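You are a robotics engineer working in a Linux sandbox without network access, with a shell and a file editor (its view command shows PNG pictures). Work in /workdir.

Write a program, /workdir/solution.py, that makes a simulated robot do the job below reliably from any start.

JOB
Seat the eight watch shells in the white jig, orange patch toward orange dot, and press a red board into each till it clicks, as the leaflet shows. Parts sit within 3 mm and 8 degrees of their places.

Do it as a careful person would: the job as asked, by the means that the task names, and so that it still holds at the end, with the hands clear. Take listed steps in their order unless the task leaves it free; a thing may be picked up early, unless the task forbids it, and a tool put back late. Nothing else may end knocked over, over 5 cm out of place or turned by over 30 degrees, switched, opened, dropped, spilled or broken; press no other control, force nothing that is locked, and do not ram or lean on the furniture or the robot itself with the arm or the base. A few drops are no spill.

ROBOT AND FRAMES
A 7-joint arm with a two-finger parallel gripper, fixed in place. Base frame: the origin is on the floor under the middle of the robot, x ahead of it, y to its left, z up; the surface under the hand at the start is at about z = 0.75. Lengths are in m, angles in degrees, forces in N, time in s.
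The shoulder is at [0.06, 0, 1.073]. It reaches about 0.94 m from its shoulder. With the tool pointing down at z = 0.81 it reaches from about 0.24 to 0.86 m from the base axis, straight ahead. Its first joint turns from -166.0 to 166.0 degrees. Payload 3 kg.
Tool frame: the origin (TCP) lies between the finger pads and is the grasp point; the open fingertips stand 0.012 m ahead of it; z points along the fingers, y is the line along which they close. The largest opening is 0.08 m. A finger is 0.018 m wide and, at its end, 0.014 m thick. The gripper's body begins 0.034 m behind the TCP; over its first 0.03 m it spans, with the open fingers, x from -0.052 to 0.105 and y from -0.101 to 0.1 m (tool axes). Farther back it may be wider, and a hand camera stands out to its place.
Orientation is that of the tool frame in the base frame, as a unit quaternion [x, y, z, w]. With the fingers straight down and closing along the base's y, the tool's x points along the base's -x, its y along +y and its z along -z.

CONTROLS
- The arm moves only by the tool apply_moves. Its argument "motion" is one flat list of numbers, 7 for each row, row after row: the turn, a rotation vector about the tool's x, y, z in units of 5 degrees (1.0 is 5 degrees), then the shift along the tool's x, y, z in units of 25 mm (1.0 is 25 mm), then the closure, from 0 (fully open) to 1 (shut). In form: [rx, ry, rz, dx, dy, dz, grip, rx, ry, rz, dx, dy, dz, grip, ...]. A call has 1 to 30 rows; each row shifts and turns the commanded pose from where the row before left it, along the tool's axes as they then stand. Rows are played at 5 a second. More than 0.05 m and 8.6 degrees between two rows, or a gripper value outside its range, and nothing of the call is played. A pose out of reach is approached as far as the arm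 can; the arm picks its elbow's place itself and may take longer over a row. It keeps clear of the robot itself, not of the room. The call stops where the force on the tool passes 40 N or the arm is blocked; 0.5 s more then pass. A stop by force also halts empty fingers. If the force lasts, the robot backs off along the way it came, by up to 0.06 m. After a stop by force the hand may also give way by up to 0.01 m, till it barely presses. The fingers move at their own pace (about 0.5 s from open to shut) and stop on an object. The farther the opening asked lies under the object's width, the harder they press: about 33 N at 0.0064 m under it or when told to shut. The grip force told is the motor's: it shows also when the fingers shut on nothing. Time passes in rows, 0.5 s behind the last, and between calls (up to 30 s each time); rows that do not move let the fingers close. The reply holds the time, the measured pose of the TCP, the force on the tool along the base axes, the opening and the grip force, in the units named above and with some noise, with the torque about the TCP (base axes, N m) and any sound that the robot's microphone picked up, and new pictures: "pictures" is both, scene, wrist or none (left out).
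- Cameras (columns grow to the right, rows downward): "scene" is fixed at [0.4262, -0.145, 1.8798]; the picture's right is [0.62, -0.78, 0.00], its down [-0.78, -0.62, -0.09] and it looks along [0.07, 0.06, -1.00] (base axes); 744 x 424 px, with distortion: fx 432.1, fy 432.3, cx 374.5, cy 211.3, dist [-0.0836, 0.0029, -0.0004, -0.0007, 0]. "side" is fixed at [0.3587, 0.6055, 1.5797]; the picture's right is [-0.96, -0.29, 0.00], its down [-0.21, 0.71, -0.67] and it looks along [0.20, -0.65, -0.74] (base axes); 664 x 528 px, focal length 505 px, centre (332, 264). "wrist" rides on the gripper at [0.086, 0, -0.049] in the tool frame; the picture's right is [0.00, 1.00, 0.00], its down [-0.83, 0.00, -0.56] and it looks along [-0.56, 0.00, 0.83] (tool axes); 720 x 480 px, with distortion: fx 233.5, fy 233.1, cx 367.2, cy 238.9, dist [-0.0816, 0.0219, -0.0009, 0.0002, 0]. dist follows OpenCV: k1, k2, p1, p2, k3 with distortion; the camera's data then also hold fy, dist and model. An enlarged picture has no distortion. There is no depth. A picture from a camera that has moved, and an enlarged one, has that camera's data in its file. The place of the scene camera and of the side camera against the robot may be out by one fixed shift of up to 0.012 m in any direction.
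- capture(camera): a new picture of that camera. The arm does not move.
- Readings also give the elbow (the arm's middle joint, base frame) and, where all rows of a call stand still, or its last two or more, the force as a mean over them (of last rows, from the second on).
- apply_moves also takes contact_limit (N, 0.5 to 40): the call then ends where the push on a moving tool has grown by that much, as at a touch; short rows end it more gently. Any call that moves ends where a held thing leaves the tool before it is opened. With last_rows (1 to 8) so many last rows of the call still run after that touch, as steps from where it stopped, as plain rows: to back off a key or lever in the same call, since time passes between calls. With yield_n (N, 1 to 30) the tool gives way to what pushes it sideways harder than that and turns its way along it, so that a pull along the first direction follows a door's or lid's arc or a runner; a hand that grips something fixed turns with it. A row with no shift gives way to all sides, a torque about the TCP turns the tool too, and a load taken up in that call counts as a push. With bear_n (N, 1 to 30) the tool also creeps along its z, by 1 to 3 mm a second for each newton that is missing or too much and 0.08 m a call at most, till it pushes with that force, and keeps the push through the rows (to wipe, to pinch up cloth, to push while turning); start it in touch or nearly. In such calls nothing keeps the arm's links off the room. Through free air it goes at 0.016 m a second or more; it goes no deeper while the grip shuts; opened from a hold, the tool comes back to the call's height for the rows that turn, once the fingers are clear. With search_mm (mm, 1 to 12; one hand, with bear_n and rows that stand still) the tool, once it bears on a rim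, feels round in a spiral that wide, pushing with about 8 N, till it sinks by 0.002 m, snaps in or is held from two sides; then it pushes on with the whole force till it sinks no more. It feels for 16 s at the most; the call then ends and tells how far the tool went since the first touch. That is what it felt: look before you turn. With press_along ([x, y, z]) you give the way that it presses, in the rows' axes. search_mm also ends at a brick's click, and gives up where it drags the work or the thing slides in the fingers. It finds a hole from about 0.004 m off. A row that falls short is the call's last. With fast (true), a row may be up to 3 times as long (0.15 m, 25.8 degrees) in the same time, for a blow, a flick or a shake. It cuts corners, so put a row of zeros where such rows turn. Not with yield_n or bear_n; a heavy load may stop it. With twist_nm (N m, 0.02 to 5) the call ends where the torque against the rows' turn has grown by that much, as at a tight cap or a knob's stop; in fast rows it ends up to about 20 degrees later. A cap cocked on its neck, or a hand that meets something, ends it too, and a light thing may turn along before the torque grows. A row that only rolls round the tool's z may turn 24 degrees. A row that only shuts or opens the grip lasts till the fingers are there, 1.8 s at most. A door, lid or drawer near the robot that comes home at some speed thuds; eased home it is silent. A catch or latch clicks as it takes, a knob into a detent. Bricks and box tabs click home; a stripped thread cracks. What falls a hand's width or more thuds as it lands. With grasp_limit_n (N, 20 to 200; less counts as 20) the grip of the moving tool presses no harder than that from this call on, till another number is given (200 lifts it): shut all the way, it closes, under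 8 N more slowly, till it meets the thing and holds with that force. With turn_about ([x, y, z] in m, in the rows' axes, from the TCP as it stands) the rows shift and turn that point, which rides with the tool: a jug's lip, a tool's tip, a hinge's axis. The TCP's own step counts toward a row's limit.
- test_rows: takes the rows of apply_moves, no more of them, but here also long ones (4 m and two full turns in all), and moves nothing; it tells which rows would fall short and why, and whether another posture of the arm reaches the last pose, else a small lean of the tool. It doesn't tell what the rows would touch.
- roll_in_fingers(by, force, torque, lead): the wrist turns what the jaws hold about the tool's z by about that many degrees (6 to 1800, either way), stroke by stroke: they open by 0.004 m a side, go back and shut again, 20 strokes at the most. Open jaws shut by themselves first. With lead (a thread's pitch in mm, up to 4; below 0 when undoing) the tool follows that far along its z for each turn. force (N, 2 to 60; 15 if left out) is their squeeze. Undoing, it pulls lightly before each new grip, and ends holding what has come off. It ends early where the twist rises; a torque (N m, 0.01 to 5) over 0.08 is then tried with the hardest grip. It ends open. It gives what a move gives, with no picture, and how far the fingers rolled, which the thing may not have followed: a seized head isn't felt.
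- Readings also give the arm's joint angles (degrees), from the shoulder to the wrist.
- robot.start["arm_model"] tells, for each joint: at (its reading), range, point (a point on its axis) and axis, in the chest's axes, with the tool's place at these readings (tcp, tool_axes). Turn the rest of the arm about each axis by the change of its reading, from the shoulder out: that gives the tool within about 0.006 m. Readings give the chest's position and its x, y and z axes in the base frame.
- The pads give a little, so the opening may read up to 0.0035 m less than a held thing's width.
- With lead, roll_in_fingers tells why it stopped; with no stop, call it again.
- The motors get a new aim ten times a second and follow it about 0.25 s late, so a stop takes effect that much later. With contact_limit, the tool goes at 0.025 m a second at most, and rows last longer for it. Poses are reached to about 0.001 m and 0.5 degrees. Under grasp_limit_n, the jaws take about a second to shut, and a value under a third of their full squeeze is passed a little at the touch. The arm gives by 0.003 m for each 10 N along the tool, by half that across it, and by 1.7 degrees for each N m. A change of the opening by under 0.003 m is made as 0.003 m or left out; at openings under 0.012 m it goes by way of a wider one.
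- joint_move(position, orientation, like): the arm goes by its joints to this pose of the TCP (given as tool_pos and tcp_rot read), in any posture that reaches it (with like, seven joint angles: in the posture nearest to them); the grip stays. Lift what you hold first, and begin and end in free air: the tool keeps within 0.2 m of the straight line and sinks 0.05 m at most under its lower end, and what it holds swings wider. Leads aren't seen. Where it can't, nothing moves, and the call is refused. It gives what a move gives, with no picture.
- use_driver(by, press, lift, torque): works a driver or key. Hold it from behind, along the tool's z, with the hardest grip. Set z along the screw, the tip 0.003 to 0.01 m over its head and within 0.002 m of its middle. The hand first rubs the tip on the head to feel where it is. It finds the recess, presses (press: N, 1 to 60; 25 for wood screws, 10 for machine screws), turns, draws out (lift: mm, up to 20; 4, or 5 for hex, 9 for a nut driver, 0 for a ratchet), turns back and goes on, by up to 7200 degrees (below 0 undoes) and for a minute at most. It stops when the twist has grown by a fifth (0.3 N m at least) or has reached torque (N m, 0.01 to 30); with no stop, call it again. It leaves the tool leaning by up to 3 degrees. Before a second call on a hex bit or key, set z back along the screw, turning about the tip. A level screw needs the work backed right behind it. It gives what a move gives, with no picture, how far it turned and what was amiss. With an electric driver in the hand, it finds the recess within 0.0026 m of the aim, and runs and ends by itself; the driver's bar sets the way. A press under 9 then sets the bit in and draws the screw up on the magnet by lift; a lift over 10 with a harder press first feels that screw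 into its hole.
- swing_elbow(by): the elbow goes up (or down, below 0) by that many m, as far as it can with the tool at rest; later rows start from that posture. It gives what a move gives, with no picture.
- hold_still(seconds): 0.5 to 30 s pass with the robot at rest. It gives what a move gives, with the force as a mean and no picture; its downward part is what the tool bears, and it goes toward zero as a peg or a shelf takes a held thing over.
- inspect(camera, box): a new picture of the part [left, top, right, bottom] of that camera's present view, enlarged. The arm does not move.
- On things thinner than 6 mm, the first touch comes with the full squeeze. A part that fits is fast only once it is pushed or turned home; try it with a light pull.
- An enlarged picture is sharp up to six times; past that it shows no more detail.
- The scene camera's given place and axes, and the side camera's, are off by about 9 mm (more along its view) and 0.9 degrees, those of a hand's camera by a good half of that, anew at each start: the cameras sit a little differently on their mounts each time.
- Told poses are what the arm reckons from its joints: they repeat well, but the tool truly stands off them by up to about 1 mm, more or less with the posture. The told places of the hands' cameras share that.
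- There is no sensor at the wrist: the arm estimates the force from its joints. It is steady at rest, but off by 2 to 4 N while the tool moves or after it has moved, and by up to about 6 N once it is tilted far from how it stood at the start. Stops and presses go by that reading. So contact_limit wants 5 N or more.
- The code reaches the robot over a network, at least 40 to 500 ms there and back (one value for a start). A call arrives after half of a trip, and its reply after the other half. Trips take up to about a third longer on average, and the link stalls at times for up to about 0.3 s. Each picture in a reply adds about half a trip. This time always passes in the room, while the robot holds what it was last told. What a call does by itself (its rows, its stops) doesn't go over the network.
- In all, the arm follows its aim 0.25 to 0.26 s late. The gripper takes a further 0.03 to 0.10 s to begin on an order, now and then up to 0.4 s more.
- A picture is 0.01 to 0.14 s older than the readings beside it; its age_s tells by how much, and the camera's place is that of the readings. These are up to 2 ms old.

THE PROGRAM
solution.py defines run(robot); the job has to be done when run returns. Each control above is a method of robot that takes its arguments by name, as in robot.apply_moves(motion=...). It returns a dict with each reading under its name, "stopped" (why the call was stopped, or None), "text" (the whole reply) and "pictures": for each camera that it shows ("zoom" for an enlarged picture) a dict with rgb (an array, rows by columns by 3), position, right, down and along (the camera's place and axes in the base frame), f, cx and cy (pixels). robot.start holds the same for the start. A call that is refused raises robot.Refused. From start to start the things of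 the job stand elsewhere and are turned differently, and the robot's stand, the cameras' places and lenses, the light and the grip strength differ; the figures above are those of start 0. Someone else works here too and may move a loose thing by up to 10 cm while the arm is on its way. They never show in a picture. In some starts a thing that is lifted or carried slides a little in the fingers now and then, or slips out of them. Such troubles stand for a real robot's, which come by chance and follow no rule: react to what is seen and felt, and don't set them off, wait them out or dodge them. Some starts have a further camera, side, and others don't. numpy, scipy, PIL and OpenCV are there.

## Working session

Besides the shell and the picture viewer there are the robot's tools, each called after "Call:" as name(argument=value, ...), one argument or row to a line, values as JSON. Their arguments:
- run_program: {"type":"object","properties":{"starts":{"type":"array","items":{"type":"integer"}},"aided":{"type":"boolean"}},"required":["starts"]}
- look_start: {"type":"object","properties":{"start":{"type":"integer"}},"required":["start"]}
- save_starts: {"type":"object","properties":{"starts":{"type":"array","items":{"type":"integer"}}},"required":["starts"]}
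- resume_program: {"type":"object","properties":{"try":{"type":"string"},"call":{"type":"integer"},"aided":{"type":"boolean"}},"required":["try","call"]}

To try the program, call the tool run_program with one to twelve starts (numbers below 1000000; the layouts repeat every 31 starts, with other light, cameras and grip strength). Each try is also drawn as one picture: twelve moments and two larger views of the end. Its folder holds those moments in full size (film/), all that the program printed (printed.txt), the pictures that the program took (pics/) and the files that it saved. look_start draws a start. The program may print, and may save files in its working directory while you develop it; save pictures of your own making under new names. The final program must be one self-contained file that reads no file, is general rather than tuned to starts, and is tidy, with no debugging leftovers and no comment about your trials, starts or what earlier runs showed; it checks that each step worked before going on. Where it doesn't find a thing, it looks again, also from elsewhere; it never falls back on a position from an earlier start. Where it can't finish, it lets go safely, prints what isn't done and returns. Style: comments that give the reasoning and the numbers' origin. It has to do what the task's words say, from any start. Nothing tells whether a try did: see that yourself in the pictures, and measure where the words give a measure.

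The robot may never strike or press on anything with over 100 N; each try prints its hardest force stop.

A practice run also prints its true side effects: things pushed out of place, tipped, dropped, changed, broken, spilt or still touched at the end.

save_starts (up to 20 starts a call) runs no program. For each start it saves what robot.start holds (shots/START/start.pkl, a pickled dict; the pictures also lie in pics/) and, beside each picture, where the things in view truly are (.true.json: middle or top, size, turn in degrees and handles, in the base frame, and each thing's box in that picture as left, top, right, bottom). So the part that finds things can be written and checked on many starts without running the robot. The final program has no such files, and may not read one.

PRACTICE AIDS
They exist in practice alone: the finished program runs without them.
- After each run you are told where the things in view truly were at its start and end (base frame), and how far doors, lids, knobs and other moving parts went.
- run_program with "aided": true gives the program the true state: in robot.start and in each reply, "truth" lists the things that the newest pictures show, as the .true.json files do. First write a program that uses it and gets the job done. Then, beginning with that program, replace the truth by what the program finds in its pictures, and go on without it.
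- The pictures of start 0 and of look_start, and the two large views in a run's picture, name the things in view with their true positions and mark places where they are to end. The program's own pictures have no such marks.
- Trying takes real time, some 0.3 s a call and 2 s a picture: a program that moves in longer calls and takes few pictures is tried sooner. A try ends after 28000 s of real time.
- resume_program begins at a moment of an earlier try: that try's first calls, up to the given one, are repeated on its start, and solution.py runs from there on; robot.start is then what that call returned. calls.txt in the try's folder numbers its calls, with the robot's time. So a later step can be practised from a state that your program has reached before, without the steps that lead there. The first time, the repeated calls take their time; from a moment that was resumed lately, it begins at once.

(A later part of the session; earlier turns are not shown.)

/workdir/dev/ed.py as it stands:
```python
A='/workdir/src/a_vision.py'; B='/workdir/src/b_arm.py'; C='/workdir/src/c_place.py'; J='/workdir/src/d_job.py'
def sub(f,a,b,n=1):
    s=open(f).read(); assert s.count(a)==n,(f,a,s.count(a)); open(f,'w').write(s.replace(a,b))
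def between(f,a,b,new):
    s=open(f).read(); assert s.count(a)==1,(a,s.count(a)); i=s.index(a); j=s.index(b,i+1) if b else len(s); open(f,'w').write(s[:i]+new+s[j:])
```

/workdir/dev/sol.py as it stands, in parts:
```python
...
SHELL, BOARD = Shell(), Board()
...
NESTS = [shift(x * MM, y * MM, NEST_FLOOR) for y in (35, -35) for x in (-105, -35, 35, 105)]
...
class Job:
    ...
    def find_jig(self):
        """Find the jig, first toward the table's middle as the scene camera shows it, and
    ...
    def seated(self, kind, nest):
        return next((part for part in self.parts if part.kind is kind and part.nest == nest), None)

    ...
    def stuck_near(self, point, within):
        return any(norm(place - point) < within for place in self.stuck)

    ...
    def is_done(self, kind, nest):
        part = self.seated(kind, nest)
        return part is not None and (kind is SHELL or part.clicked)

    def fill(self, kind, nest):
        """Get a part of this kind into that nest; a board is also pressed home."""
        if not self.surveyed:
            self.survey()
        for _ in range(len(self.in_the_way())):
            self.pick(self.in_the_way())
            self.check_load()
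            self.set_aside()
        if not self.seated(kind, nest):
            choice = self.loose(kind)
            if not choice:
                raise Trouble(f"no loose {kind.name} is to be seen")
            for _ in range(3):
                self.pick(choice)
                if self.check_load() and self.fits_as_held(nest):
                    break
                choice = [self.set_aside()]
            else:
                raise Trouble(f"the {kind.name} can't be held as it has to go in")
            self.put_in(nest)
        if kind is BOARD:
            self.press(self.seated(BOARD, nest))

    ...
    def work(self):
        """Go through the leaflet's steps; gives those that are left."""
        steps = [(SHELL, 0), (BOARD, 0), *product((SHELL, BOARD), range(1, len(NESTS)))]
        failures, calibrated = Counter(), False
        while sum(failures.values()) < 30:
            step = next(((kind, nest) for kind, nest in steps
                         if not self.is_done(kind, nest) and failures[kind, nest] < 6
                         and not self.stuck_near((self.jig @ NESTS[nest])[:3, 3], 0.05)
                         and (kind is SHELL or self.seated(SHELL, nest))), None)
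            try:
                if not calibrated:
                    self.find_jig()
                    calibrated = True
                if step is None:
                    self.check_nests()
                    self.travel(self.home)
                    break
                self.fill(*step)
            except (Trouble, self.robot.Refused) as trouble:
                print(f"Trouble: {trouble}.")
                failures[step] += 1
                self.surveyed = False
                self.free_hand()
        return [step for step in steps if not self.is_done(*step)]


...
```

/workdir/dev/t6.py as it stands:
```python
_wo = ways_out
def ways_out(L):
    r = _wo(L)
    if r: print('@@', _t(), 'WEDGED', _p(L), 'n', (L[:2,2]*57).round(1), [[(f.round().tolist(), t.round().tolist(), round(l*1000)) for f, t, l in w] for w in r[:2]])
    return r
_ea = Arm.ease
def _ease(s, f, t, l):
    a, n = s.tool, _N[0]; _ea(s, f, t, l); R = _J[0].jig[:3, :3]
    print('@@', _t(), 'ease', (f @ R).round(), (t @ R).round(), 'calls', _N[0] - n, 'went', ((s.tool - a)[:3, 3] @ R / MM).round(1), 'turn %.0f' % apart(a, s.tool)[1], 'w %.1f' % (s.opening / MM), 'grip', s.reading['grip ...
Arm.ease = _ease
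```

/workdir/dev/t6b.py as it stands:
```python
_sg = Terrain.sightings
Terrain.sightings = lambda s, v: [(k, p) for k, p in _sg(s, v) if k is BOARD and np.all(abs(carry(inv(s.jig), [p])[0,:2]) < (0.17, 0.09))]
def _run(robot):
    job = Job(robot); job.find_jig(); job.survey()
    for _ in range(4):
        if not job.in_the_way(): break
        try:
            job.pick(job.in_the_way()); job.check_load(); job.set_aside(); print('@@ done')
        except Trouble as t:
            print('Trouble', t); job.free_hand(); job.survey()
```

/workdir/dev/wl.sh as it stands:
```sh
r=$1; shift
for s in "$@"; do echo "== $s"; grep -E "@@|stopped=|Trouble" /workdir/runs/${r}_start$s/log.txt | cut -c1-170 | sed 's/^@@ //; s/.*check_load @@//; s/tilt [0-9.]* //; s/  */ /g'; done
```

```bash
cd /workdir && cat src/c_place.py
```

```text
# ---------------------------------------------------------------- the jig

# The jig's frame lies on its plate amid the nests; x points away from the dots, and y away
# from the robot. The nests are listed as they are filled: the far row first.
PLATE, NEST_FLOOR = 12 * MM, 4 * MM  # Heights over the table and over the plate.
NESTS = [shift(x * MM, y * MM, NEST_FLOOR) for y in (35, -35) for x in (-105, -35, 35, 105)]
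DOTS = np.array([nest[:3, 3] - (29 * MM, 0, NEST_FLOOR) for nest in NESTS])
DOT_SIZE = 7 * MM


def spot_jig(view):
    """The rough pose of the jig in a picture, or None. Any two orange spots 70 mm apart are
    tried as neighbours in a row; the white plate and the dark round it settle which they are."""
    masks = colours(view.rgb)
    spots = [view.on_plane([blob.mean(axis=0)], TABLE_Z + PLATE)[0]
             for blob in blobs(masks["orange"], 3)[:60]]
    plate = lattice(np.linspace(-142, 142, 20), (-75, -64, 0, 64), [0])
    beyond = lattice((-172, -160, 160, 172), (-70, -50, -30, 30, 50, 70), [0])
    best, least = None, 14  # Out of 18: eight dots, and ten for the plate.
    for a, b in permutations(spots, 2):
        if abs(norm(b - a) - 0.07) > 0.005:
            continue
        for first in DOTS:
            frame = shift(*a) @ spin("z", heading(b - a)) @ shift(*-first)
            gaps = norm(carry(frame, DOTS)[:, None] - spots, axis=2).min(axis=1)
            inner, outer = (sample(np.float32(masks["pale"]), view.project(carry(frame, points))[None])
                            for points in (plate, beyond))
            score = np.sum(ramp(1 - (gaps / 0.015) ** 2)) + 10 * (inner.mean() - outer.mean())
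            if score > least:
                best, least = frame, score
    return best


def measure_dots(view, jig):
    """Each dot that is seen whole, as its number and the pixel of its middle."""
    grid = np.dstack(np.meshgrid(*[np.arange(-16, 16, 0.25) * MM] * 2, [0.0]))
    eye, found = (inv(jig) @ view.pose)[:3, 3], []
    for number, place in enumerate(DOTS):
        points = carry(jig, place + grid)
        # Seen flatly from +x, a dot lies partly behind its nest.
        if eye[0] - place[0] > 0.6 * eye[2] or not view.shows(points).all():
            continue
        r, g, b = np.moveaxis(sample(view.rgb, view.project(points)), -1, 0)
        glow = np.where(g > b, r - b, 0)
        glow -= np.median(glow)
        for blob in blobs(glow > max(0.5 * glow.max(), 20), 200):
            patch = points[blob[:, 1], blob[:, 0]]
            short, long = 4 * np.sqrt(np.linalg.eigvalsh(np.cov(patch[:, :2].T)))
            if short > 0.9 * long and abs(long / DOT_SIZE - 1) < 0.15:
                found.append((number, view.project(patch.mean(axis=0))))
    return found


def dot_misses(view, jig, dots):
    """How far (mm, across the line of sight) measured dots lie from where they should."""
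    places = carry(jig, DOTS)
    return np.ravel([(view.project(places[number]) - pixel) / view.scale(places[number]) / MM
                     for number, pixel in dots])


def calibrate(views, jig):
    """The camera's correction and the jig's pose that agree best with the dots in all views."""
    sights = [(view, measure_dots(view, jig)) for view in views]

    def unpack(x):
        return (nudge(np.r_[np.radians(x[:3]), x[3:6] * MM]),
                jig @ shift(*x[6:9] * MM) @ spin("z", x[9]))

    def misses(x):
        correction, frame = unpack(x)
        for view in views:
            view.pose = view.told @ correction
        # The last term leans on the table's told height, which the views fix least well.
        return np.concatenate([dot_misses(view, frame, dots) for view, dots in sights]
                              + [x * 0.01, [(frame[2, 3] - PLATE - TABLE_Z) / MM]])

    fit = least_squares(misses, np.zeros(10), loss="soft_l1", f_scale=0.3)
    if sum(len(dots) >= 2 for _, dots in sights) < 4 or np.median(abs(fit.fun)) > 0.4:
        raise Trouble("the camera can't be calibrated on the dots")
    return unpack(fit.x)


SKIRT = BOARD.edges[BOARD.edges[:, 9] == OUTLINE, :3] * MM  # Points round a board's outline.


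def inside_floors(points):
    """How far points in the jig's frame lie within the outline of a nest's floor. The floors
    are 45.6 x 39.6 mm, so the gaps between them are 1.2 mm narrower than a board."""
    x, y = abs(abs(abs(points[..., 0]) - 0.07) - 0.035), abs(abs(points[..., 1]) - 0.035)
    return np.minimum(22.8 * MM - x, 19.8 * MM - y)


def ways_out(frame):
    """Ways to free a board that is wedged under a nest's floor, the likeliest first; none if
    it lies free. Each is a list of strokes: force, turn (rotation vector) and length."""
    skirt, motor = carry(frame, SKIRT), carry(frame, [BOARD.motor])[0]
    if not np.any((inside_floors(skirt) > -0.5 * MM) & (skirt[:, 2] < 2.5 * MM)):
        return []
    push, lift = 18, 10 * UP  # About what the pads hold without creeping.
    line_up = -wrapped(4 * heading(frame[:3, 0])) / 4
    lined_up, ways = levelled(frame) @ spin("z", line_up), []

    # Where there is room close by, it is pushed and turned into that.
    moves, turns = lattice(range(-8, 9), range(-8, 9), [0]), np.arange(-20, 21, 2)
    goals = (pose(place=moves)[:, None] @ levelled(frame) @ spin("z", turns)).reshape(-1, 4, 4)
    goals = goals[inside_floors(carry(goals, SKIRT)).max(axis=1) < -1.5 * MM]
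    if len(goals):
        goal = goals[np.argmin(norm(carry(goals, SKIRT) - skirt, axis=(1, 2)))]
        move = (goal - levelled(frame))[:3] @ (*BOARD.grip_at, 1)
        turn = wrapped(heading(goal[:3, 0]) - heading(frame[:3, 0]))
        ways.append([(push * unit((goal - frame)[:3, 3]), turn * UP, norm(move) + 3 * MM)])

    # In a gap it is lined up and pushed toward its lower side, so that the higher one comes
    # out. That side is tipped up, to 26 degrees for the guides' sake, and leads the way out.
    across = max(np.eye(3)[:2], key=lambda axis: sum(
        inside_floors(carry(lined_up, SKIRT) + side * axis).max() for side in (-5 * MM, 5 * MM)))
    low = across * np.copysign(1, across @ frame[:3, 2])
    ways.append([(push * low * (tilt(frame) < 5), line_up * UP, 0.02),
                 (lift, ramp(26 - tilt(frame)) * np.cross(UP, low), 0.02),
                 ((lift - push * low) / 2, 0 * UP, 0.006)])

    # A motor on a floor tilts the board by 5.7 degrees, unless its own edge is caught under
    # that floor. Then nothing helps but to slide the motor off, lengthwise.
    if inside_floors(motor) > -3 * MM and tilt(frame) < 4.6:
        moves = np.outer(np.arange(-60, 61) * MM, lined_up[:3, 0])
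        move = min(moves[inside_floors(motor + moves) < -9 * MM], key=norm)
        ways.insert(0, [(push * unit(move), line_up * UP, norm(move))])
    return ways


# ---------------------------------------------------------------- the table

FINGER_ROW = 300  # The open fingers fill the wrist picture from here down.


@dataclass(eq=False)
class Part:
    kind: Kind
    pose: np.ndarray
    nest: int = None  # Where it sits; None while it is loose.
    clicked: bool = False

    @property
    def place(self):
        return self.pose[:3, 3]

    @property
    def body(self):
        return carry(self.pose, self.kind.body)


class Terrain:
    """The heights of jig, tray, mat and leaflet, on a 1 mm grid in the jig's frame."""
    MIDDLE = np.array([800, 600])
    RESTS = lattice((-102, -34, 34, 102), (-47, 47), [12])  # The white blocks on the mat.

    def __init__(self, jig, views=()):
        self.jig, self.table = jig, jig[2, 3] - PLATE
        self.heights = np.full(2 * self.MIDDLE[::-1], self.table, np.float32)
        self.block(jig, 0, -4, 300, 160, 0)
        self.block(jig, 0, -4, 344, 26, -2)  # Tabs and bolts.
        for nest in NESTS:
            self.block(jig @ nest, 0, 0, 45, 39, 0)
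            for x, y in product((-1, 1), repeat=2):  # Corner guides.
                self.block(jig @ nest, 18.2 * x, 18.2 * y, 8.5, 2.5, 3.5)
                self.block(jig @ nest, 21.2 * x, 15 * y, 2.5, 9, 3.5)
        self.blue, self.leaflet = [], None
        for view in views:
            masks = colours(cv2.GaussianBlur(view.rgb, (0, 0), 0.7))
            self.add_blue_things(view, masks)
            if self.leaflet is None:
                self.add_leaflet(view, masks)

    def cells(self, points):
        cells = np.round(carry(inv(self.jig), points)[..., :2] / MM).astype(np.int32) + self.MIDDLE
        return np.clip(cells, 0, 2 * self.MIDDLE - 1).astype(np.int32)

    def under(self, points, heights=None):
        cells = self.cells(points)
        return (self.heights if heights is None else heights)[cells[..., 1], cells[..., 0]]

    def block(self, frame, x, y, length, width, top):
        """Add a box, given in mm in a level frame."""
        corners = carry(frame, lattice((x - length / 2, x + length / 2),
                                       (y - width / 2, y + width / 2), [top]))[[0, 1, 3, 2]]
        layer = cv2.fillConvexPoly(np.zeros_like(self.heights), self.cells(corners), corners[0, 2])
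        np.maximum(self.heights, layer, out=self.heights)

    def add_blue_things(self, view, masks):
        """Tray and mat are both 280 x 200 mm; the mat is told by its rests."""
        for blob in blobs(masks["blue"][:FINGER_ROW + 20], 3000):
            outline = cv2.convexHull(blob.astype(np.int32))[:, 0]
            for top in (4, 25):  # The outline is the mat's top or the tray's rim.
                flat = view.on_plane(outline, self.table + top * MM)[:, :2]
                middle, sides, turn = cv2.minAreaRect(np.float32(flat))
                frame = shift(*middle, self.table) @ spin("z", turn + 90 * (sides[1] > sides[0]))
                rests = carry(frame, np.vstack([self.RESTS + (0, y * MM, 0) for y in (-16, 0, 16)]))
                is_mat = sample(np.float32(masks["pale"]), view.project(rests)[None]).mean() > 0.6
                if (is_mat != (top == 4) or np.any(abs(np.sort(sides) - (0.2, 0.28)) > 0.015)
                        or any(apart(frame, other)[0] < 0.15 for other in self.blue)):
                    continue
                self.blue.append(frame)
                self.block(frame, 0, 0, 280, 200, 4)
                if is_mat:
                    for x, y, z in self.RESTS / MM:
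                        self.block(frame, x, y, 14, 44, z)
                else:
                    for side in (-1, 1):
                        self.block(frame, 133 * side, 0, 16, 202, 25)
                        self.block(frame, 0, 93 * side, 282, 16, 25)

    def add_leaflet(self, view, masks):
        """The leaflet is the wide, pale thing behind the jig. Its foot is 420 mm long, and it
        rises by 265 mm over 146."""
        pixels = np.argwhere(masks["pale"][:FINGER_ROW])[:, ::-1]
        local = carry(inv(self.jig), view.on_plane(pixels, self.table))
        behind = np.zeros(masks["pale"].shape, bool)
        # The jig ends 76 mm behind its middle, the table 400 behind and 600 beside it.
        behind[pixels[:, 1], pixels[:, 0]] = (abs(local[:, 1] - 0.22) < 0.125) & (abs(local[:, 0]) < 0.5)
        for blob in blobs(behind, 1000):
            points = view.on_plane(blob, self.table)
            left, right = (points[np.argmax(points @ self.jig[:3, :3] @ (side, -2, 0))] for side in (-1, 1))
            if abs(norm(right - left) - 0.42) < 0.06:
                frame = shift(*(left + right) / 2) @ spin("z", heading(right - left))
                width = 430 + abs(norm(right - left) / MM - 420)
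                for y in range(0, 160, 4):
                    self.block(frame, 0, y, width, 4, min(8 + y * 265 / 146, 270))
                self.leaflet = carry(frame, np.vstack([lattice((-215, 215), [0], [0]),
                                                       lattice((215, -215), [146], [265])]))
                return

    def with_parts(self, parts):
        heights = self.heights.copy()
        brush = lattice((-1, 0, 1), (-1, 0, 1), [0])
        for part in parts:
            points = (part.body[:, None] + brush).reshape(-1, 3)
            cells = self.cells(points)
            np.maximum.at(heights, (cells[:, 1], cells[:, 0]), points[:, 2])
        return heights

    def table_mask(self, view):
        """Where a picture shows the table and what lies on it, less the leaflet and its drawings."""
        mask = np.zeros(view.rgb.shape[:2], np.float32)
        table = blobs(colours(view.rgb)["table"][:FINGER_ROW], 3000)
        if table:
            cv2.fillConvexPoly(mask, cv2.convexHull(np.vstack(table).astype(np.int32)), 1)
        if self.leaflet is not None:
            rim = np.linspace(self.leaflet, np.roll(self.leaflet, -1, axis=0), 12, axis=1)
            cv2.fillPoly(mask, [view.project(rim.reshape(-1, 3)).astype(np.int32)], 0)
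        return mask

    def sightings(self, view):
        """What might be parts, as kind and place. They are sought in a top view with 2 mm cells:
        a board is a red patch, a shell a grey one with a dark wall about 17 mm from its middle."""
        across = (np.arange(-half, half, 2) * MM for half in self.MIDDLE)
        grid = carry(self.jig, np.dstack(np.meshgrid(*across, [6 * MM - PLATE])))
        pixels = view.project(grid)
        allowed = ((sample(self.table_mask(view), pixels) > 0.5) & view.shows(grid)
                   & (angle(view.pose[:3, 3] - grid, UP) < 52))
        top = sample(cv2.GaussianBlur(view.rgb, (0, 0), 0.6), pixels)
        masks, brightness = colours(top), top.max(axis=2)
        dark = brightness < 0.7 * cv2.morphologyEx(brightness, cv2.MORPH_CLOSE, np.ones((11, 11)))
        ring = np.float32(abs(norm(np.indices((25, 25)) - 12, axis=0) - 8.5) < 0.5)
        wall = cv2.filter2D(cv2.dilate(np.float32(dark), np.ones((3, 3))), -1, ring / ring.sum())
        red, grey = (cv2.GaussianBlur(np.float32(masks[name]), (0, 0), size)
                     for name, size in (("red", 5), ("pale", 3)))
        found = []
        # The limits lie midway between what parts score (over 0.3 and 0.6) and other things.
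        for kind, score, least in ((BOARD, red, 0.17), (SHELL, grey * wall ** 2, 0.45)):
            for column, row in peaks(score * allowed, 15, least, 16):
                point = grid[row, column]
                # What lies on the jig seems farther off than it is.
                raised = view.on_plane([pixels[row, column]], point[2] + PLATE + NEST_FLOOR)[0]
                on_jig = np.all(abs(carry(inv(self.jig), [raised])[0, :2]) < (0.145, 0.075))
                found.append((kind, raised if on_jig else point))
        return found

    def crowding(self, points, heights):
        """A cost for how little room these points have sideways; infinite where they touch.
        Heights are known to about 1.5 mm, so that much is let pass."""
        near = points[points[:, 2] < self.table + 0.28]
        ring = carry(spin("z", np.arange(0, 360, 45)), [(MM, 0, 0)])
        for room, cost in ((0, np.inf), (1, 110), (2, 45), (3, 15), (4.5, 5), (7, 2)):
            if np.any(self.under(near + room * ring, heights) > near[:, 2] + 1.5 * MM):
                return cost
        return 0


# ---------------------------------------------------------------- grips

@dataclass(eq=False)
class Grip:
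    tool: np.ndarray  # In the part's frame.
    held: np.ndarray  # The part in the tool's frame, once the jaws have squared it up.
    opening: float
    width: float
    cost: float


def make_grip(kind, square, width, pitch, roll, twist):
    """The grip that is turned so from the square one, or None if the fingers can't take it.
    A pitch (above 0 it lifts the camera) keeps the pads flat on the part; a roll or twist is
    for parts that can't be taken otherwise, and turns them as the jaws shut."""
    back = spin("y", pitch) @ shift(z=-kind.grip_depth)
    tool, squared = square @ spin("z", twist) @ spin("x", roll) @ back, square @ back
    lowest = kind.grip_at[2] + kind.grip_depth - TIP
    rise = shift(z=ramp(lowest - carry(squared, finger_points(width))[:, 2].min()))
    tool, squared = rise @ tool, rise @ squared
    x, y, z = carry(inv(tool), kind.handle).T
    between = (abs(x) < 9 * MM) & (z < TIP - MM)
    if not between.any():
        return None
    bite = TIP - z[between].min()
    opening = 2 * (abs(y[(abs(x) < 10 * MM) & (z < TIP + MM)]).max() + kind.play)
    x, y, z = carry(inv(tool), kind.body).T
    struck = (abs(x) < 10 * MM) & (abs(abs(y) - opening / 2 - 7 * MM) < 8 * MM) & (z < TIP)
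    if bite < 4.5 * MM or struck.any() or carry(squared, HAND_POINTS)[:, 2].min() < 3 * MM:
        return None
    cost = (0.4 * abs(pitch) + 1.2 * ramp(abs(pitch - 8) - 18) + 2.5 * abs(roll) + 1.5 * abs(twist)
            + 20 * (roll != 0 or twist != 0))
    return Grip(tool, inv(squared), opening, width, cost)


def all_grips(kind):
    grips = []
    for (axis, width, cost), side in product(kind.grips, (1, -1)):
        y = side * np.array(axis, float)
        z = unit(y[2] * y - UP)
        square = pose(np.column_stack([np.cross(y, z), y, z]), kind.grip_at)
        for turns in product(range(-18, 52, 6), (-16, -8, 0, 8, 16), (-24, -12, 0, 12, 24)):
            grip = make_grip(kind, square, width, *turns)
            if grip:
                grip.cost += cost + kind.side_cost * (square[1, 0] > 0)
                grips.append(grip)
    return grips


def cheapest(costs, further_cost):
    """The index with the least sum of both costs, and that sum. The further cost is slow to
    reckon, so it is asked for only while it can matter."""
    best, least = None, np.inf
    for index in np.argsort(costs):
        if costs[index] >= least:
            break
        total = costs[index] + further_cost(index)
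        if total < least:
            best, least = index, total
    return best, least
```

```bash
cd /workdir/dev && python3 - <<'E'
from ed import *
sub(J,'''            step = next(((kind, nest) for kind, nest in steps
                         if not self.is_done(kind, nest) and failures[kind, nest] < 6
                         and not self.stuck_near((self.jig @ NESTS[nest])[:3, 3], 0.05)
                         and (kind is SHELL or self.seated(SHELL, nest))), None)
            try:
                if not calibrated:
                    self.find_jig()
                    calibrated = True
''','''            step = None
            try:
                if not calibrated:
                    self.find_jig()
                    calibrated = True
                step = next((step for step in steps if self.is_due(*step) and failures[step] < 6), None)
''')
sub(J,'''    def fill(self, kind, nest):''','''    def is_due(self, kind, nest):
        return (not self.is_done(kind, nest) and (kind is SHELL or self.seated(SHELL, nest))
                and not self.stuck_near((self.jig @ NESTS[nest])[:3, 3], 0.05))

    def fill(self, kind, nest):''')
E
cd /workdir && ./mk.sh dev/debug.py dev/t6.py dev/t6b.py && python3 -m pyflakes dev/sol.py; cat src/a_vision.py | head -330
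```

```text
1460 dev/sol.py
"""Seat eight watch shells in the jig and press a red board into each.

The order is the leaflet's: a shell into the far left nest, its board, seven
more shells, seven more boards. A board's battery ends on the side away from
the orange dot.

The wrist camera is first calibrated on the jig's dots. Parts are then found by
fitting their edges in enlarged pictures, again before each grip, and once more
in the fingers, so that a moved or slid part costs no accuracy. A board is only
1 mm thick and can't be pinched off the table; it is taken, with the lightest
grip, by its battery, which stands up on stiff leads. A part that can't be taken
the way it has to go in (too far, tilted, hemmed in) is put on a free spot first.

Poses are 4 x 4 matrices, lengths in m and angles in degrees. The sizes of the
things were triangulated in calibrated close-ups.
"""
from collections import Counter
from dataclasses import dataclass
from itertools import permutations, product

import cv2
import numpy as np
from numpy.linalg import inv, norm
from scipy.optimize import least_squares
from scipy.spatial.transform import Rotation

MM = 0.001
UP = np.array([0.0, 0.0, 1.0])
TABLE_Z = 0.75  # As told; the calibration measures it.


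class Trouble(Exception):
    """A step did not work; the job goes on from what is seen next."""


# ---------------------------------------------------------------- geometry

def pose(rotation=np.eye(3), place=(0, 0, 0)):
    rotation, place = np.asarray(rotation, float), np.asarray(place, float)
    out = np.zeros(np.broadcast_shapes(rotation.shape[:-2], place.shape[:-1]) + (4, 4))
    out[..., :3, :3], out[..., :3, 3], out[..., 3, 3] = rotation, place, 1
    return out


def shift(x=0.0, y=0.0, z=0.0):
    return pose(place=(x, y, z))


def spin(axis, degrees):
    vector = np.multiply.outer(np.radians(degrees), np.eye(3)["xyz".index(axis)])
    return pose(Rotation.from_rotvec(vector).as_matrix())


def nudge(six):
    """The pose of a rotation vector (radians) and a shift."""
    return pose(Rotation.from_rotvec(six[:3]).as_matrix(), six[3:])


def carry(frames, points):
    """Points (n x 3) given in one or many frames, in the frames' parent."""
    return np.asarray(points) @ np.swapaxes(frames[..., :3, :3], -1, -2) + frames[..., None, :3, 3]


def unit(vectors):
    return vectors / np.maximum(norm(vectors, axis=-1, keepdims=True), 1e-12)


def dot(a, b):
    return np.sum(a * b, axis=-1)


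def angle(a, b):
    return np.degrees(np.arccos(np.clip(dot(unit(a), unit(b)), -1, 1)))


def heading(vectors):
    return np.degrees(np.arctan2(vectors[..., 1], vectors[..., 0]))


def tilt(frames):
    return angle(frames[..., :3, 2], UP)


def levelled(frame):
    return shift(*frame[:3, 3]) @ spin("z", heading(frame[:3, 0]))


def apart(a, b):
    """The distance and the angle between two poses."""
    turn = Rotation.from_matrix(a[:3, :3].T @ b[:3, :3])
    return norm(a[:3, 3] - b[:3, 3]), np.degrees(turn.magnitude())


def lattice(xs, ys, zs):
    """All points with these coordinates, which are in mm."""
    return np.array(list(product(xs, ys, zs)), float) * MM


# ---------------------------------------------------------------- pictures

class View:
    """A picture with its camera; `correction` leads from its told pose to its true one."""

    def __init__(self, picture, correction=np.eye(4)):
        self.rgb = np.asarray(picture["rgb"], np.float32)
        axes = np.column_stack([picture[key] for key in ("right", "down", "along")])
        self.told = pose(Rotation.from_matrix(axes).as_matrix(), picture["position"])
        self.pose = self.told @ correction
        self.focal = np.array([picture["f"], picture.get("fy", picture["f"])])
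        self.centre = np.array([picture["cx"], picture["cy"]])
        self.dist = np.array(picture.get("dist", np.zeros(5)), float)
        self.size = np.array(self.rgb.shape[1::-1])
        self.fingers = np.zeros(self.rgb.shape[:2], np.float32)  # 1 where they hide the view.

    def project(self, points):
        local = (points - self.pose[:3, 3]) @ self.pose[:3, :3]
        # Clipping sends what is beside or behind the camera far out of the picture.
        x, y = (np.clip(local[..., i] / np.maximum(local[..., 2], 1e-6), -3, 3) for i in (0, 1))
        k1, k2, p1, p2, k3 = self.dist
        r2 = x * x + y * y
        gain = 1 + r2 * (k1 + r2 * (k2 + r2 * k3))
        bent = [x * gain + 2 * p1 * x * y + p2 * (r2 + 2 * x * x),
                y * gain + 2 * p2 * x * y + p1 * (r2 + 2 * y * y)]
        return np.stack(bent, -1) * self.focal + self.centre

    def on_plane(self, pixels, z):
        """Where the rays of these pixels meet the level plane at z."""
        bent = ((np.asarray(pixels, float) - self.centre) / self.focal).reshape(-1, 1, 2)
        flat = cv2.undistortPointsIter(bent, np.eye(3), self.dist, None, None,
                                       (cv2.TERM_CRITERIA_COUNT, 20, 0)).reshape(-1, 2)
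        rays = np.column_stack([flat, np.ones(len(flat))]) @ self.pose[:3, :3].T
        return self.pose[:3, 3] + rays * (z - self.pose[2, 3]) / np.minimum(rays[:, 2:], -1e-3)

    def shows(self, points, border=2):
        pixels = self.project(points)
        return np.all((pixels >= border) & (pixels < self.size - border), axis=-1)

    def scale(self, point):
        """Pixels for each metre at this point."""
        return self.focal[0] / max((point - self.pose[:3, 3]) @ self.pose[:3, 2], 0.03)


def sample(image, pixels):
    return cv2.remap(image, pixels.astype(np.float32), None, cv2.INTER_LINEAR,
                     borderMode=cv2.BORDER_REPLICATE)


def colours(rgb):
    """Masks of the colours at the work place, as ratios so that shade doesn't matter."""
    r, g, b = np.moveaxis(rgb + 4.0, -1, 0)
    pale = np.maximum(g, b) < 1.25 * r  # White under any cast; the table has 1.4 even in glare.
    blue = ~pale & (b > 1.45 * g)       # The table has about 1.1, tray and mat 1.7 or more.
    return {"pale": pale, "blue": blue, "table": ~pale & ~blue & (g > 1.25 * r),
            "red": (r > 1.35 * g) & (r > g + 14) & (b > 0.85 * g),
            "orange": (r > 1.6 * b) & (r > 1.2 * g) & (g > 1.05 * b) & (r > 50)}


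def blobs(mask, least):
    """The pixels (column, row) of each patch of at least so many, the largest first."""
    _, labels, stats, _ = cv2.connectedComponentsWithStats(mask.astype(np.uint8))
    order = 1 + np.argsort(-stats[1:, cv2.CC_STAT_AREA])
    return [np.argwhere(labels == i)[:, ::-1] for i in order if stats[i, cv2.CC_STAT_AREA] >= least]


def peaks(score, spacing, least, most):
    """The highest points (column, row) of an image, at least `spacing` pixels apart."""
    score, found = score.astype(np.float32), []
    while len(found) < most:
        _, value, _, where = cv2.minMaxLoc(score)
        if value <= least:
            break
        found.append(np.array(where))
        cv2.circle(score, where, int(spacing), float(least) - 1, -1)
    return found


# ---------------------------------------------------------------- the parts

# Weights on red, green and blue that are higher inside an edge than outside it.
RED, NOT_RED, ORANGE, BRIGHT = (1, -1, 0), (-1, 1, 0), (1, 0, -1), (0.6, 0.4, 0)
OUTLINE, BOLD, FINE = range(3)


def polygon_edges(corners, top, foot, tint, role, spacing=1.0):
    """Samples along an anticlockwise polygon (mm): x, y, top, foot, normal, tint, role."""
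    corners, rows = np.array(corners, float), []
    for a, b in zip(corners, np.roll(corners, -1, axis=0)):
        count = max(1, int(norm(b - a) / spacing))
        along = unit(b - a)
        rows += [[*(a + (b - a) * (i + 0.5) / count), top, foot, along[1], -along[0], *tint, role]
                 for i in range(count)]
    return rows


def box_edges(x, y, length, width, *rest):
    corners = np.array([(-1, -1), (1, -1), (1, 1), (-1, 1)]) * (length / 2, width / 2)
    return polygon_edges(corners + (x, y), *rest)


def disc_edges(x, y, radius, z, tint, count):
    turns = np.arange(count) * 2 * np.pi / count
    return [[x + radius * c, y + radius * s, z, z, c, s, *tint, FINE]
            for c, s in zip(np.cos(turns), np.sin(turns))]


class Kind:
    """A sort of part. Its frame lies in the middle of its underside, with the jig's axes
    when it is seated.

    edges: what is fitted in pictures. mark: a patch of colour (place, tint, radius) that
    leads the search. handle: points of what the pads take; grip_at: its middle, which is to
    lie grip_depth ahead of the TCP. grips: closing axis, width and cost, the one that it is
    put in with first. play: the gap at each open finger. side_cost: for the camera on its +y
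    side, which the last joint can't bring to a board's seat. body: points on its hull.
    seat_z: its height over the nest's floor.
    """

    def seen_edges(self, eye, rough):
        """Points, normals and tints of the edges to fit from `eye` (in the part's frame)."""
        points, role = self.edges[:, :3] * MM, self.edges[:, 9]
        normals = np.column_stack([self.edges[:, 4:6], np.zeros(len(points))])
        facing = dot(eye - points, normals) > 0
        # A raised block meets its ground at its foot on the near side, at its top on the far one.
        points[facing, 2] = self.edges[facing, 3] * MM
        # Fine marks would be mixed up from afar; the near outline is blurred by the side face.
        use = role != FINE if rough else ~(facing & (role == OUTLINE))
        use &= ~self.hidden(points, eye)
        return points[use], normals[use], self.edges[use, 6:9]


class Shell(Kind):
    """38 x 32 x 9.2 mm with an opening of 33.6 x 27.6; the patch lies toward -x."""
    name = "shell"
    edges = np.array(
        box_edges(0, 0, 26.75, 20.75, 3.2, 3.2, BRIGHT, BOLD, 1.2)      # Grey floor.
        + box_edges(-8.58, 0, 7.8, 12.05, 3.43, 3.43, ORANGE, BOLD)     # Patch.
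        + [row for x, y in product((-16.23, 16.23), (-13.23, 13.23))    # Brass screws.
           for row in disc_edges(x, y, 0.74, 9.15, BRIGHT, 10)])
    mark = np.array([-8.0, 0, 3.5]) * MM, ORANGE, 3 * MM
    handle = np.vstack([lattice(range(-15, 16, 2), (-16, 16), range(2, 10)),
                        lattice((-19, 19), range(-11, 12, 2), range(2, 10))])
    grip_at, grip_depth = np.array([0, 0, 7.0]) * MM, 7.2 * MM  # The tips stay 2.2 mm up.
    grips = [((0, 1, 0), 32 * MM, 0), ((1, 0, 0), 38 * MM, 30)]
    body = lattice(np.linspace(-18, 18, 13), np.linspace(-15, 15, 11), (0, 9.3))
    play, side_cost, seat_z = 3 * MM, 0, 0.0

    def hidden(self, points, eye):
        """What lies behind the near wall."""
        at_rim = points + (eye - points) * (9.2 * MM - points[:, 2:]) / (eye[2] - points[:, 2:])
        return (points[:, 2] < 9 * MM) & np.any(abs(at_rim[:, :2]) > (16.2 * MM, 13.2 * MM), axis=1)


class Board(Kind):
    """31.5 x 25.5 x 1 mm; the battery stands beyond +x and leans out, the motor lies beyond -y."""
    name = "board"
    edges = np.array(
        polygon_edges([(-15.83, -12.83), (15.83, -12.83), (15.83, 12.83), (-11.0, 12.83),
                       (-15.83, 8.0)], 0.95, 0.5, RED, OUTLINE, 1.2)
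        + box_edges(-1.7, 1.73, 5.15, 5.15, 1.97, 1, NOT_RED, BOLD)     # Black chip.
        + box_edges(-12.46, -0.87, 2.73, 11.35, 2.67, 1, NOT_RED, BOLD)  # White socket.
        + box_edges(-1.91, -4.05, 15.6, 3.8, 2.55, 1, NOT_RED, BOLD, 1.5)  # Gold row.
        + box_edges(11.16, 5.16, 3.6, 4.5, 2.68, 2.68, NOT_RED, FINE)   # Silver can.
        + disc_edges(-13.2, -10.23, 1.46, 1.1, NOT_RED, 12)             # Gold rings and a pad.
        + disc_edges(12.23, 10.2, 1.46, 1.1, NOT_RED, 12)
        + disc_edges(-7.44, -11.13, 0.82, 1.1, NOT_RED, 6)
        + [row for x, y in ((-6.87, 10.55), (4.24, 10.55), (8.68, 10.55), (-2.42, 8.38), (-9.1, -9.2))
           for row in box_edges(x, y, 0.96, 1.7, 1.1, 1.1, NOT_RED, FINE)]  # Small white marks.
        + [row for x, y in ((-2.03, 10.9), (-8.7, 4.33), (-8.7, -0.1), (2.45, 2.12), (11.33, -8.8))
           for row in box_edges(x, y, 1.7, 0.96, 1.1, 1.1, NOT_RED, FINE)])
    mark = np.array([1.0, 1.5, 1.0]) * MM, RED, 9 * MM
    motor = np.array([5.0, -22.0, 3.0]) * MM
    battery = shift(26.3 * MM, 0, 11.5 * MM) @ spin("z", 6) @ spin("y", 14)  # 3.6 x 16 x 19 mm.
    handle = carry(battery, lattice((-1.8, 1.8), range(-8, 9, 2), np.arange(-9, 9.5, 1.0)))
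    grip_at, grip_depth = carry(battery, [(0, 0, 5 * MM)])[0], 3 * MM  # The tips clear a shell's rim.
    grips = [(battery[:3, 0], 3.6 * MM, 0)]  # By its faces: held by its edges, it would swivel.
    body = np.vstack([lattice(np.linspace(-15, 15, 11), np.linspace(-12, 12, 9), (0, 2.8)),
                      lattice((2, 5, 8), range(-27, -11, 3), (5.5,)),   # Motor and its leads.
                      lattice((15, 18, 21), (-2, 2), (7,)),             # Battery leads.
                      carry(battery, lattice((-1.8, 1.8), np.linspace(-8, 8, 6), (-9, -3, 3, 9.5)))])
    play, side_cost, seat_z = 4.5 * MM, 30, 4.7 * MM  # It lies at 5.1 mm and clicks down to 4.3.

    def hidden(self, points, eye):
        """What lies behind the battery."""
        points, eye = carry(inv(self.battery), points), carry(inv(self.battery), [eye])[0]
        crossing = points + (eye - points) * points[:, :1] / (points[:, :1] - max(eye[0], 1e-6))
        return (eye[0] > 0) & (abs(crossing[:, 1]) < 9.5 * MM) & (crossing[:, 2] < 13 * MM)


SHELL, BOARD = Shell(), Board()
BOARD_TOP = 2.8 * MM  # Its highest pieces, which take the press.
# Where a board is let go in its shell: on the catches, a little away from the key post.
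BOARD_AIM = np.array([0.15, -0.1, 5.1]) * MM
# Shares of edges met: a right pose in plain view has over 0.75, a wrong one under 0.4.
FAIR_FIT, GOOD_FIT = 0.55, 0.72


def refine(view, kind, frame, reaches=(2.5, 1.5, 1.1, 0.6, 0.45, 0.45)):
    """Draw a pose onto the edges in an enlarged picture, seeking them within ever smaller
    reaches (mm). Gives the share of edges that were met, and the pose."""
    share = 0.0
    for reach in reaches:
        eye = (inv(frame) @ view.pose)[:3, 3]
        points, normals, tints = kind.seen_edges(eye, rough=reach > 1)
        if eye[2] < 0.2 * norm(eye) or len(points) < 30:
            return 0.0, frame
        pixels = view.project(carry(frame, points))
        inside = view.shows(carry(frame, points)) & (sample(view.fingers, pixels[None])[0] < 0.5)
        along = unit(view.project(carry(frame, points + 1e-4 * np.cross(UP, normals))) - pixels)
        across = np.column_stack([-along[:, 1], along[:, 0]])
        per_mm = view.scale(frame[:3, 3]) * MM
        step = max(reach * per_mm, 3.0) / 12
        soft = cv2.GaussianBlur(view.rgb, (0, 0), max(0.8, step))
        lines = pixels[:, None] + across[:, None] * step * np.arange(-14, 15)[:, None]
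        profile = dot(sample(soft, lines), tints[:, None])
        fall = profile[:, :-2] - profile[:, 2:]
        crests = fall[:, 1:-1] * (fall[:, 1:-1] >= np.maximum(fall[:, :-2], fall[:, 2:]))
        best = 1 + np.argmax(crests * np.exp(-(np.arange(-12, 13) / 16) ** 2), axis=1)
        before, top, after = (fall[np.arange(len(best)), best + i] for i in (-1, 0, 1))
        vertex = np.clip((after - before) / np.maximum(2 * (2 * top - before - after), 1e-6), -1, 1)
        found = pixels + across * ((best - 13 + vertex) * step)[:, None]
        clear = inside & (top >= np.maximum(before, after))
        clear &= top > max(0.2 * np.percentile(top, 75), 0.8)
        # Gauss-Newton with Cauchy weights; the damping (mm, and 20 mm for a radian) holds
        # what a picture barely tells.
        for _ in range(4):
            to_camera = inv(view.pose) @ frame
            local = carry(to_camera, points)
            flat = local[:, :2] / local[:, 2:]
            miss = dot(found - flat * view.focal - view.centre, across)
            slope = np.column_stack([across, -dot(across, flat)]) * view.focal[0] / local[:, 2:]
python3.13: No module named pyflakes
```

Call:
run_program(
  starts=[2,3,8,14],
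  aided=true,
)

```text
start 2: the program ran to its end; ended at 272 s after 144 calls; force stops 0; side effects: none; picture: runs/026_start2/film.png
truly, at the start (base frame, m): bare watch shell middle [0.492, 0.37, 0.759], turned -68.0 degrees; bare watch shell middle [0.511, 0.299, 0.759], turned -75.0 degrees; bare watch shell middle [0.546, 0.384, 0.759], turned 94.0 degrees; bare watch shell middle [0.566, 0.313, 0.759], turned -77.0 degrees; bare watch shell middle [0.601, 0.399, 0.759], turned -86.0 degrees; bare watch shell middle [0.62, 0.328, 0.759], turned 109.0 degrees; bare watch shell middle [0.655, 0.413, 0.759], turned -77.0 degrees; bare watch shell middle [0.674, 0.342, 0.759], turned -65.0 degrees; red watch board middle [0.807, -0.421, 0.761], turned 76.0 degrees; red watch board middle [0.529, -0.073, 0.761], turned -155.0 degrees; red watch board middle [0.643, -0.136, 0.762], turned -37.0 degrees; red watch board middle [0.728, -0.165, 0.763], turned -32.0 degrees; red watch board middle [0.558, 0.033, 0.767], turned 30.0 degrees; red watch board middle [0.52, -0.235, 0.761], turned 53.0 degrees; red watch board middle [0.697, -0.328, 0.765], turned -21.0 degrees; red watch board middle [0.676, -0.008, 0.773], turned 157.0 degrees
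truly, at the end (base frame, m): bare watch shell middle [0.492, 0.37, 0.759], turned -68.0 degrees; bare watch shell middle [0.511, 0.299, 0.759], turned -75.0 degrees; bare watch shell middle [0.546, 0.384, 0.759], turned 94.0 degrees; bare watch shell middle [0.566, 0.313, 0.759], turned -77.0 degrees; bare watch shell middle [0.601, 0.399, 0.759], turned -86.0 degrees; bare watch shell middle [0.62, 0.328, 0.759], turned 109.0 degrees; bare watch shell middle [0.655, 0.413, 0.759], turned -77.0 degrees; bare watch shell middle [0.674, 0.342, 0.759], turned -65.0 degrees; red watch board middle [0.807, -0.421, 0.761], turned 76.0 degrees; red watch board middle [0.529, -0.073, 0.761], turned -155.0 degrees; red watch board middle [0.643, -0.136, 0.762], turned -37.0 degrees; red watch board middle [0.728, -0.165, 0.763], turned -32.0 degrees; red watch board middle [0.558, 0.033, 0.767], turned 30.0 degrees; red watch board middle [0.52, -0.235, 0.761], turned 53.0 degrees; red watch board middle [0.697, -0.328, 0.765], turned -21.0 degrees; red watch board middle [0.527, 0.146, 0.761], turned 0.0 degrees
real 170 cpu 7 troubles 1

start 3: the program ran to its end; ended at 160 s after 85 calls; force stops 0; side effects: none; picture: runs/026_start3/film.png
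truly, at the start (base frame, m): bare watch shell middle [0.206, 0.678, 0.759], turned -28.0 degrees; bare watch shell middle [0.266, 0.635, 0.759], turned -35.0 degrees; bare watch shell middle [0.238, 0.724, 0.759], turned 133.0 degrees; bare watch shell middle [0.298, 0.68, 0.759], turned -38.0 degrees; bare watch shell middle [0.271, 0.769, 0.759], turned -47.0 degrees; bare watch shell middle [0.331, 0.726, 0.759], turned 148.0 degrees; bare watch shell middle [0.304, 0.814, 0.759], turned -37.0 degrees; bare watch shell middle [0.364, 0.771, 0.759], turned -26.0 degrees; red watch board middle [0.604, 0.549, 0.761], turned 104.0 degrees; red watch board middle [0.714, 0.053, 0.762], turned -97.0 degrees; red watch board middle [0.91, 0.215, 0.773], turned -101.0 degrees; red watch board middle [0.626, 0.473, 0.774], turned 145.0 degrees; red watch board middle [0.593, 0.276, 0.761], turned -166.0 degrees; red watch board middle [0.665, 0.115, 0.762], turned 127.0 degrees; red watch board middle [0.629, 0.361, 0.773], turned -179.0 degrees; red watch board middle [0.794, 0.298, 0.765], turned 13.0 degrees
truly, at the end (base frame, m): bare watch shell middle [0.206, 0.678, 0.759], turned -28.0 degrees; bare watch shell middle [0.266, 0.635, 0.759], turned -35.0 degrees; bare watch shell middle [0.238, 0.724, 0.759], turned 133.0 degrees; bare watch shell middle [0.298, 0.68, 0.759], turned -38.0 degrees; bare watch shell middle [0.271, 0.769, 0.759], turned -47.0 degrees; bare watch shell middle [0.331, 0.726, 0.759], turned 148.0 degrees; bare watch shell middle [0.304, 0.814, 0.759], turned -37.0 degrees; bare watch shell middle [0.364, 0.771, 0.759], turned -26.0 degrees; red watch board middle [0.604, 0.549, 0.761], turned 104.0 degrees; red watch board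 middle [0.714, 0.053, 0.762], turned -97.0 degrees; red watch board middle [0.91, 0.215, 0.773], turned -101.0 degrees; red watch board middle [0.457, 0.348, 0.761], turned 0.0 degrees; red watch board middle [0.593, 0.276, 0.761], turned -166.0 degrees; red watch board middle [0.665, 0.115, 0.762], turned 127.0 degrees; red watch board middle [0.519, 0.299, 0.761], turned 45.0 degrees; red watch board middle [0.794, 0.298, 0.765], turned 13.0 degrees
real 100 cpu 4 troubles 0

start 8: the program ran to its end; ended at 193 s after 111 calls; force stops 0; side effects: none; picture: runs/026_start8/film.png
truly, at the start (base frame, m): bare watch shell middle [0.55, 0.358, 0.759], turned -81.0 degrees; bare watch shell middle [0.553, 0.284, 0.759], turned -88.0 degrees; bare watch shell middle [0.606, 0.36, 0.759], turned 81.0 degrees; bare watch shell middle [0.609, 0.286, 0.759], turned -90.0 degrees; bare watch shell middle [0.662, 0.362, 0.759], turned -99.0 degrees; bare watch shell middle [0.665, 0.288, 0.759], turned 96.0 degrees; bare watch shell middle [0.718, 0.364, 0.759], turned -89.0 degrees; bare watch shell middle [0.721, 0.29, 0.759], turned -78.0 degrees; red watch board middle [0.693, -0.094, 0.772], turned 7.0 degrees; red watch board middle [0.727, -0.163, 0.761], turned -106.0 degrees; red watch board middle [0.636, -0.02, 0.774], turned -4.0 degrees; red watch board middle [0.639, -0.25, 0.773], turned 154.0 degrees; red watch board middle [0.698, -0.406, 0.762], turned 105.0 degrees; red watch board middle [0.893, -0.271, 0.761], turned 153.0 degrees; red watch board middle [0.543, -0.135, 0.761], turned 38.0 degrees; red watch board middle [0.781, -0.035, 0.761], turned -91.0 degrees
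truly, at the end (base frame, m): bare watch shell middle [0.55, 0.358, 0.759], turned -81.0 degrees; bare watch shell middle [0.553, 0.284, 0.759], turned -88.0 degrees; bare watch shell middle [0.606, 0.36, 0.759], turned 81.0 degrees; bare watch shell middle [0.609, 0.286, 0.759], turned -90.0 degrees; bare watch shell middle [0.662, 0.362, 0.759], turned -99.0 degrees; bare watch shell middle [0.665, 0.288, 0.759], turned 96.0 degrees; bare watch shell middle [0.718, 0.364, 0.759], turned -89.0 degrees; bare watch shell middle [0.721, 0.29, 0.759], turned -78.0 degrees; red watch board middle [0.481, -0.319, 0.761], turned -44.0 degrees; red watch board middle [0.727, -0.163, 0.761], turned -106.0 degrees; red watch board middle [0.529, 0.145, 0.761], turned 0.0 degrees; red watch board middle [0.639, -0.25, 0.773], turned 154.0 degrees; red watch board middle [0.698, -0.406, 0.762], turned 105.0 degrees; red watch board middle [0.893, -0.271, 0.761], turned 153.0 degrees; red watch board middle [0.543, -0.135, 0.761], turned 38.0 degrees; red watch board middle [0.781, -0.035, 0.761], turned -91.0 degrees
real 123 cpu 5 troubles 0

start 14: the program ran to its end; ended at 153 s after 71 calls; force stops 0; side effects: none; picture: runs/026_start14/film.png
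truly, at the start (base frame, m): bare watch shell middle [0.467, 0.243, 0.759], turned -57.0 degrees; bare watch shell middle [0.499, 0.176, 0.759], turned -64.0 degrees; bare watch shell middle [0.518, 0.267, 0.759], turned 105.0 degrees; bare watch shell middle [0.55, 0.2, 0.759], turned -67.0 degrees; bare watch shell middle [0.568, 0.291, 0.759], turned -75.0 degrees; bare watch shell middle [0.6, 0.224, 0.759], turned 119.0 degrees; bare watch shell middle [0.619, 0.315, 0.759], turned -66.0 degrees; bare watch shell middle [0.651, 0.249, 0.759], turned -55.0 degrees; red watch board middle [0.53, -0.515, 0.761], turned 0.0 degrees; red watch board middle [0.547, -0.09, 0.774], turned 95.0 degrees; red watch board middle [0.505, -0.192, 0.761], turned 62.0 degrees; red watch board middle [0.671, -0.353, 0.769], turned -138.0 degrees; red watch board middle [0.703, -0.084, 0.766], turned 106.0 degrees; red watch board middle [0.536, -0.443, 0.77], turned 151.0 degrees; red watch board middle [0.446, -0.393, 0.761], turned -6.0 degrees; red watch board middle [0.669, -0.432, 0.77], turned 88.0 degrees
truly, at the end (base frame, m): bare watch shell middle [0.467, 0.243, 0.759], turned -57.0 degrees; bare watch shell middle [0.499, 0.176, 0.759], turned -64.0 degrees; bare watch shell middle [0.518, 0.267, 0.759], turned 105.0 degrees; bare watch shell middle [0.55, 0.2, 0.759], turned -67.0 degrees; bare watch shell middle [0.568, 0.291, 0.759], turned -75.0 degrees; bare watch shell middle [0.6, 0.224, 0.759], turned 119.0 degrees; bare watch shell middle [0.619, 0.315, 0.759], turned -66.0 degrees; bare watch shell middle [0.651, 0.249, 0.759], turned -55.0 degrees; red watch board middle [0.53, -0.515, 0.761], turned 0.0 degrees; red watch board middle [0.443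, -0.355, 0.761], turned -90.0 degrees; red watch board middle [0.505, -0.192, 0.761], turned 62.0 degrees; red watch board middle [0.671, -0.353, 0.769], turned -138.0 degrees; red watch board middle [0.383, -0.416, 0.761], turned -90.0 degrees; red watch board middle [0.536, -0.443, 0.77], turned 151.0 degrees; red watch board middle [0.447, -0.394, 0.761], turned -7.0 degrees; red watch board middle [0.669, -0.432, 0.77], turned 88.0 degrees
real 94 cpu 5 troubles 0
```

```bash
cd /workdir && sh dev/wl.sh 026 2 3 8 14 | cut -c1-260
```

```text
== 2
 78.7 WEDGED [71.3 20.9 -0.1] yaw -113.0 n [ 3.1 -2.6] [[([0.0, -18.0, 0.0], [0.0, 0.0, 23.0], 19)], [([18.0, 0.0, 0.0], [0.0, 0.0, 23.0], 20), ([0.0, 0.0, 1
 150.5 ease [ 0. -18. 0.] [ 0. 0. 23.] calls 44 went [ 7.4 -17.5 1.3] turn 22 w 2.8 grip 44.0
 152.3 #81 follow stopped=stopped in row 6: the force on the tool changed by as much as was asked; the commanded pose now lies on the row's line, as far along as the t
 168.2 WEDGED [69. 5.1 -1. ] yaw -92.0 n [-0.9 0. ] [[([0.0, -18.0, 0.0], [-0.0, -0.0, -14.0], 10)], [([-18.0, -0.0, -0.0], [0.0, 0.0, 2.0], 20), ([0.0, 0.
 199.8 ease [ -0. -18. 0.] [ 0. 0. -14.] calls 19 went [-1.8 -6.7 1.3] turn 12 w 2.5 grip 44.0
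 206.7 #115 follow stopped=stopped in row 13: the held thing left the tool; the commanded pose is now the measured one heard=None F [-0.1, 0.6, -0.1] at [0.613, 0.0168
Trouble stopped in row 13: the held thing left the tool; the commanded pose is now the measured one
done
== 3
 82.7 WEDGED [69.8 61.6 0.3] yaw -170.0 n [ 2.7 -3.9] [[([9.0, 15.0, 0.0], [0.0, 0.0, 12.0], 8)], [([18.0, 0.0, 0.0], [-0.0, -0.0, -10.0], 20), ([0.0, 0.0, 
 104.8 ease [ 9. 15. 0.] [ 0. 0. 12.] calls 13 went [ 7.2 8.8 -0.2] turn 3 w 2.6 grip 28.9
done
done
== 8
 83.2 WEDGED [140.1 24.5 -0.1] yaw 96.6 n [-1.3 0.2] [[([18.0, 0.0, 0.0], [-0.0, -0.0, -4.0], 8)], [([-18.0, -0.0, -0.0], [-0.0, -0.0, -7.0], 20), ([0.0, 
 91.5 ease [18. -0. 0.] [ 0. 0. -4.] calls 5 went [10.2 -1. 0.8] turn 4 w 2.7 grip 27.5
done
 122.9 WEDGED [ 66.1 -31.7 0.7] yaw 85.9 n [-5.3 -0.5] [[([-0.0, -0.0, -0.0], [0.0, 0.0, 4.0], 20), ([0.0, 0.0, 10.0], [0.0, -21.0, 0.0], 20), ([9.0, 0.0, 5
 142.4 ease [0. 0. 0.] [0. 0. 4.] calls 12 went [ 0.1 -0.4 -0.1] turn 4 w 2.7 grip 26.9
 170.2 ease [ 0. 0. 10.] [ 0. -21. 0.] calls 17 went [-0.9 -3.6 21.7] turn 21 w 2.7 grip 27.3
 175.8 ease [ 9. -0. 5.] [0. 0. 0.] calls 4 went [ 5.5 -1. 4. ] turn 0 w 2.7 grip 27.2
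done
== 14
done
done
```

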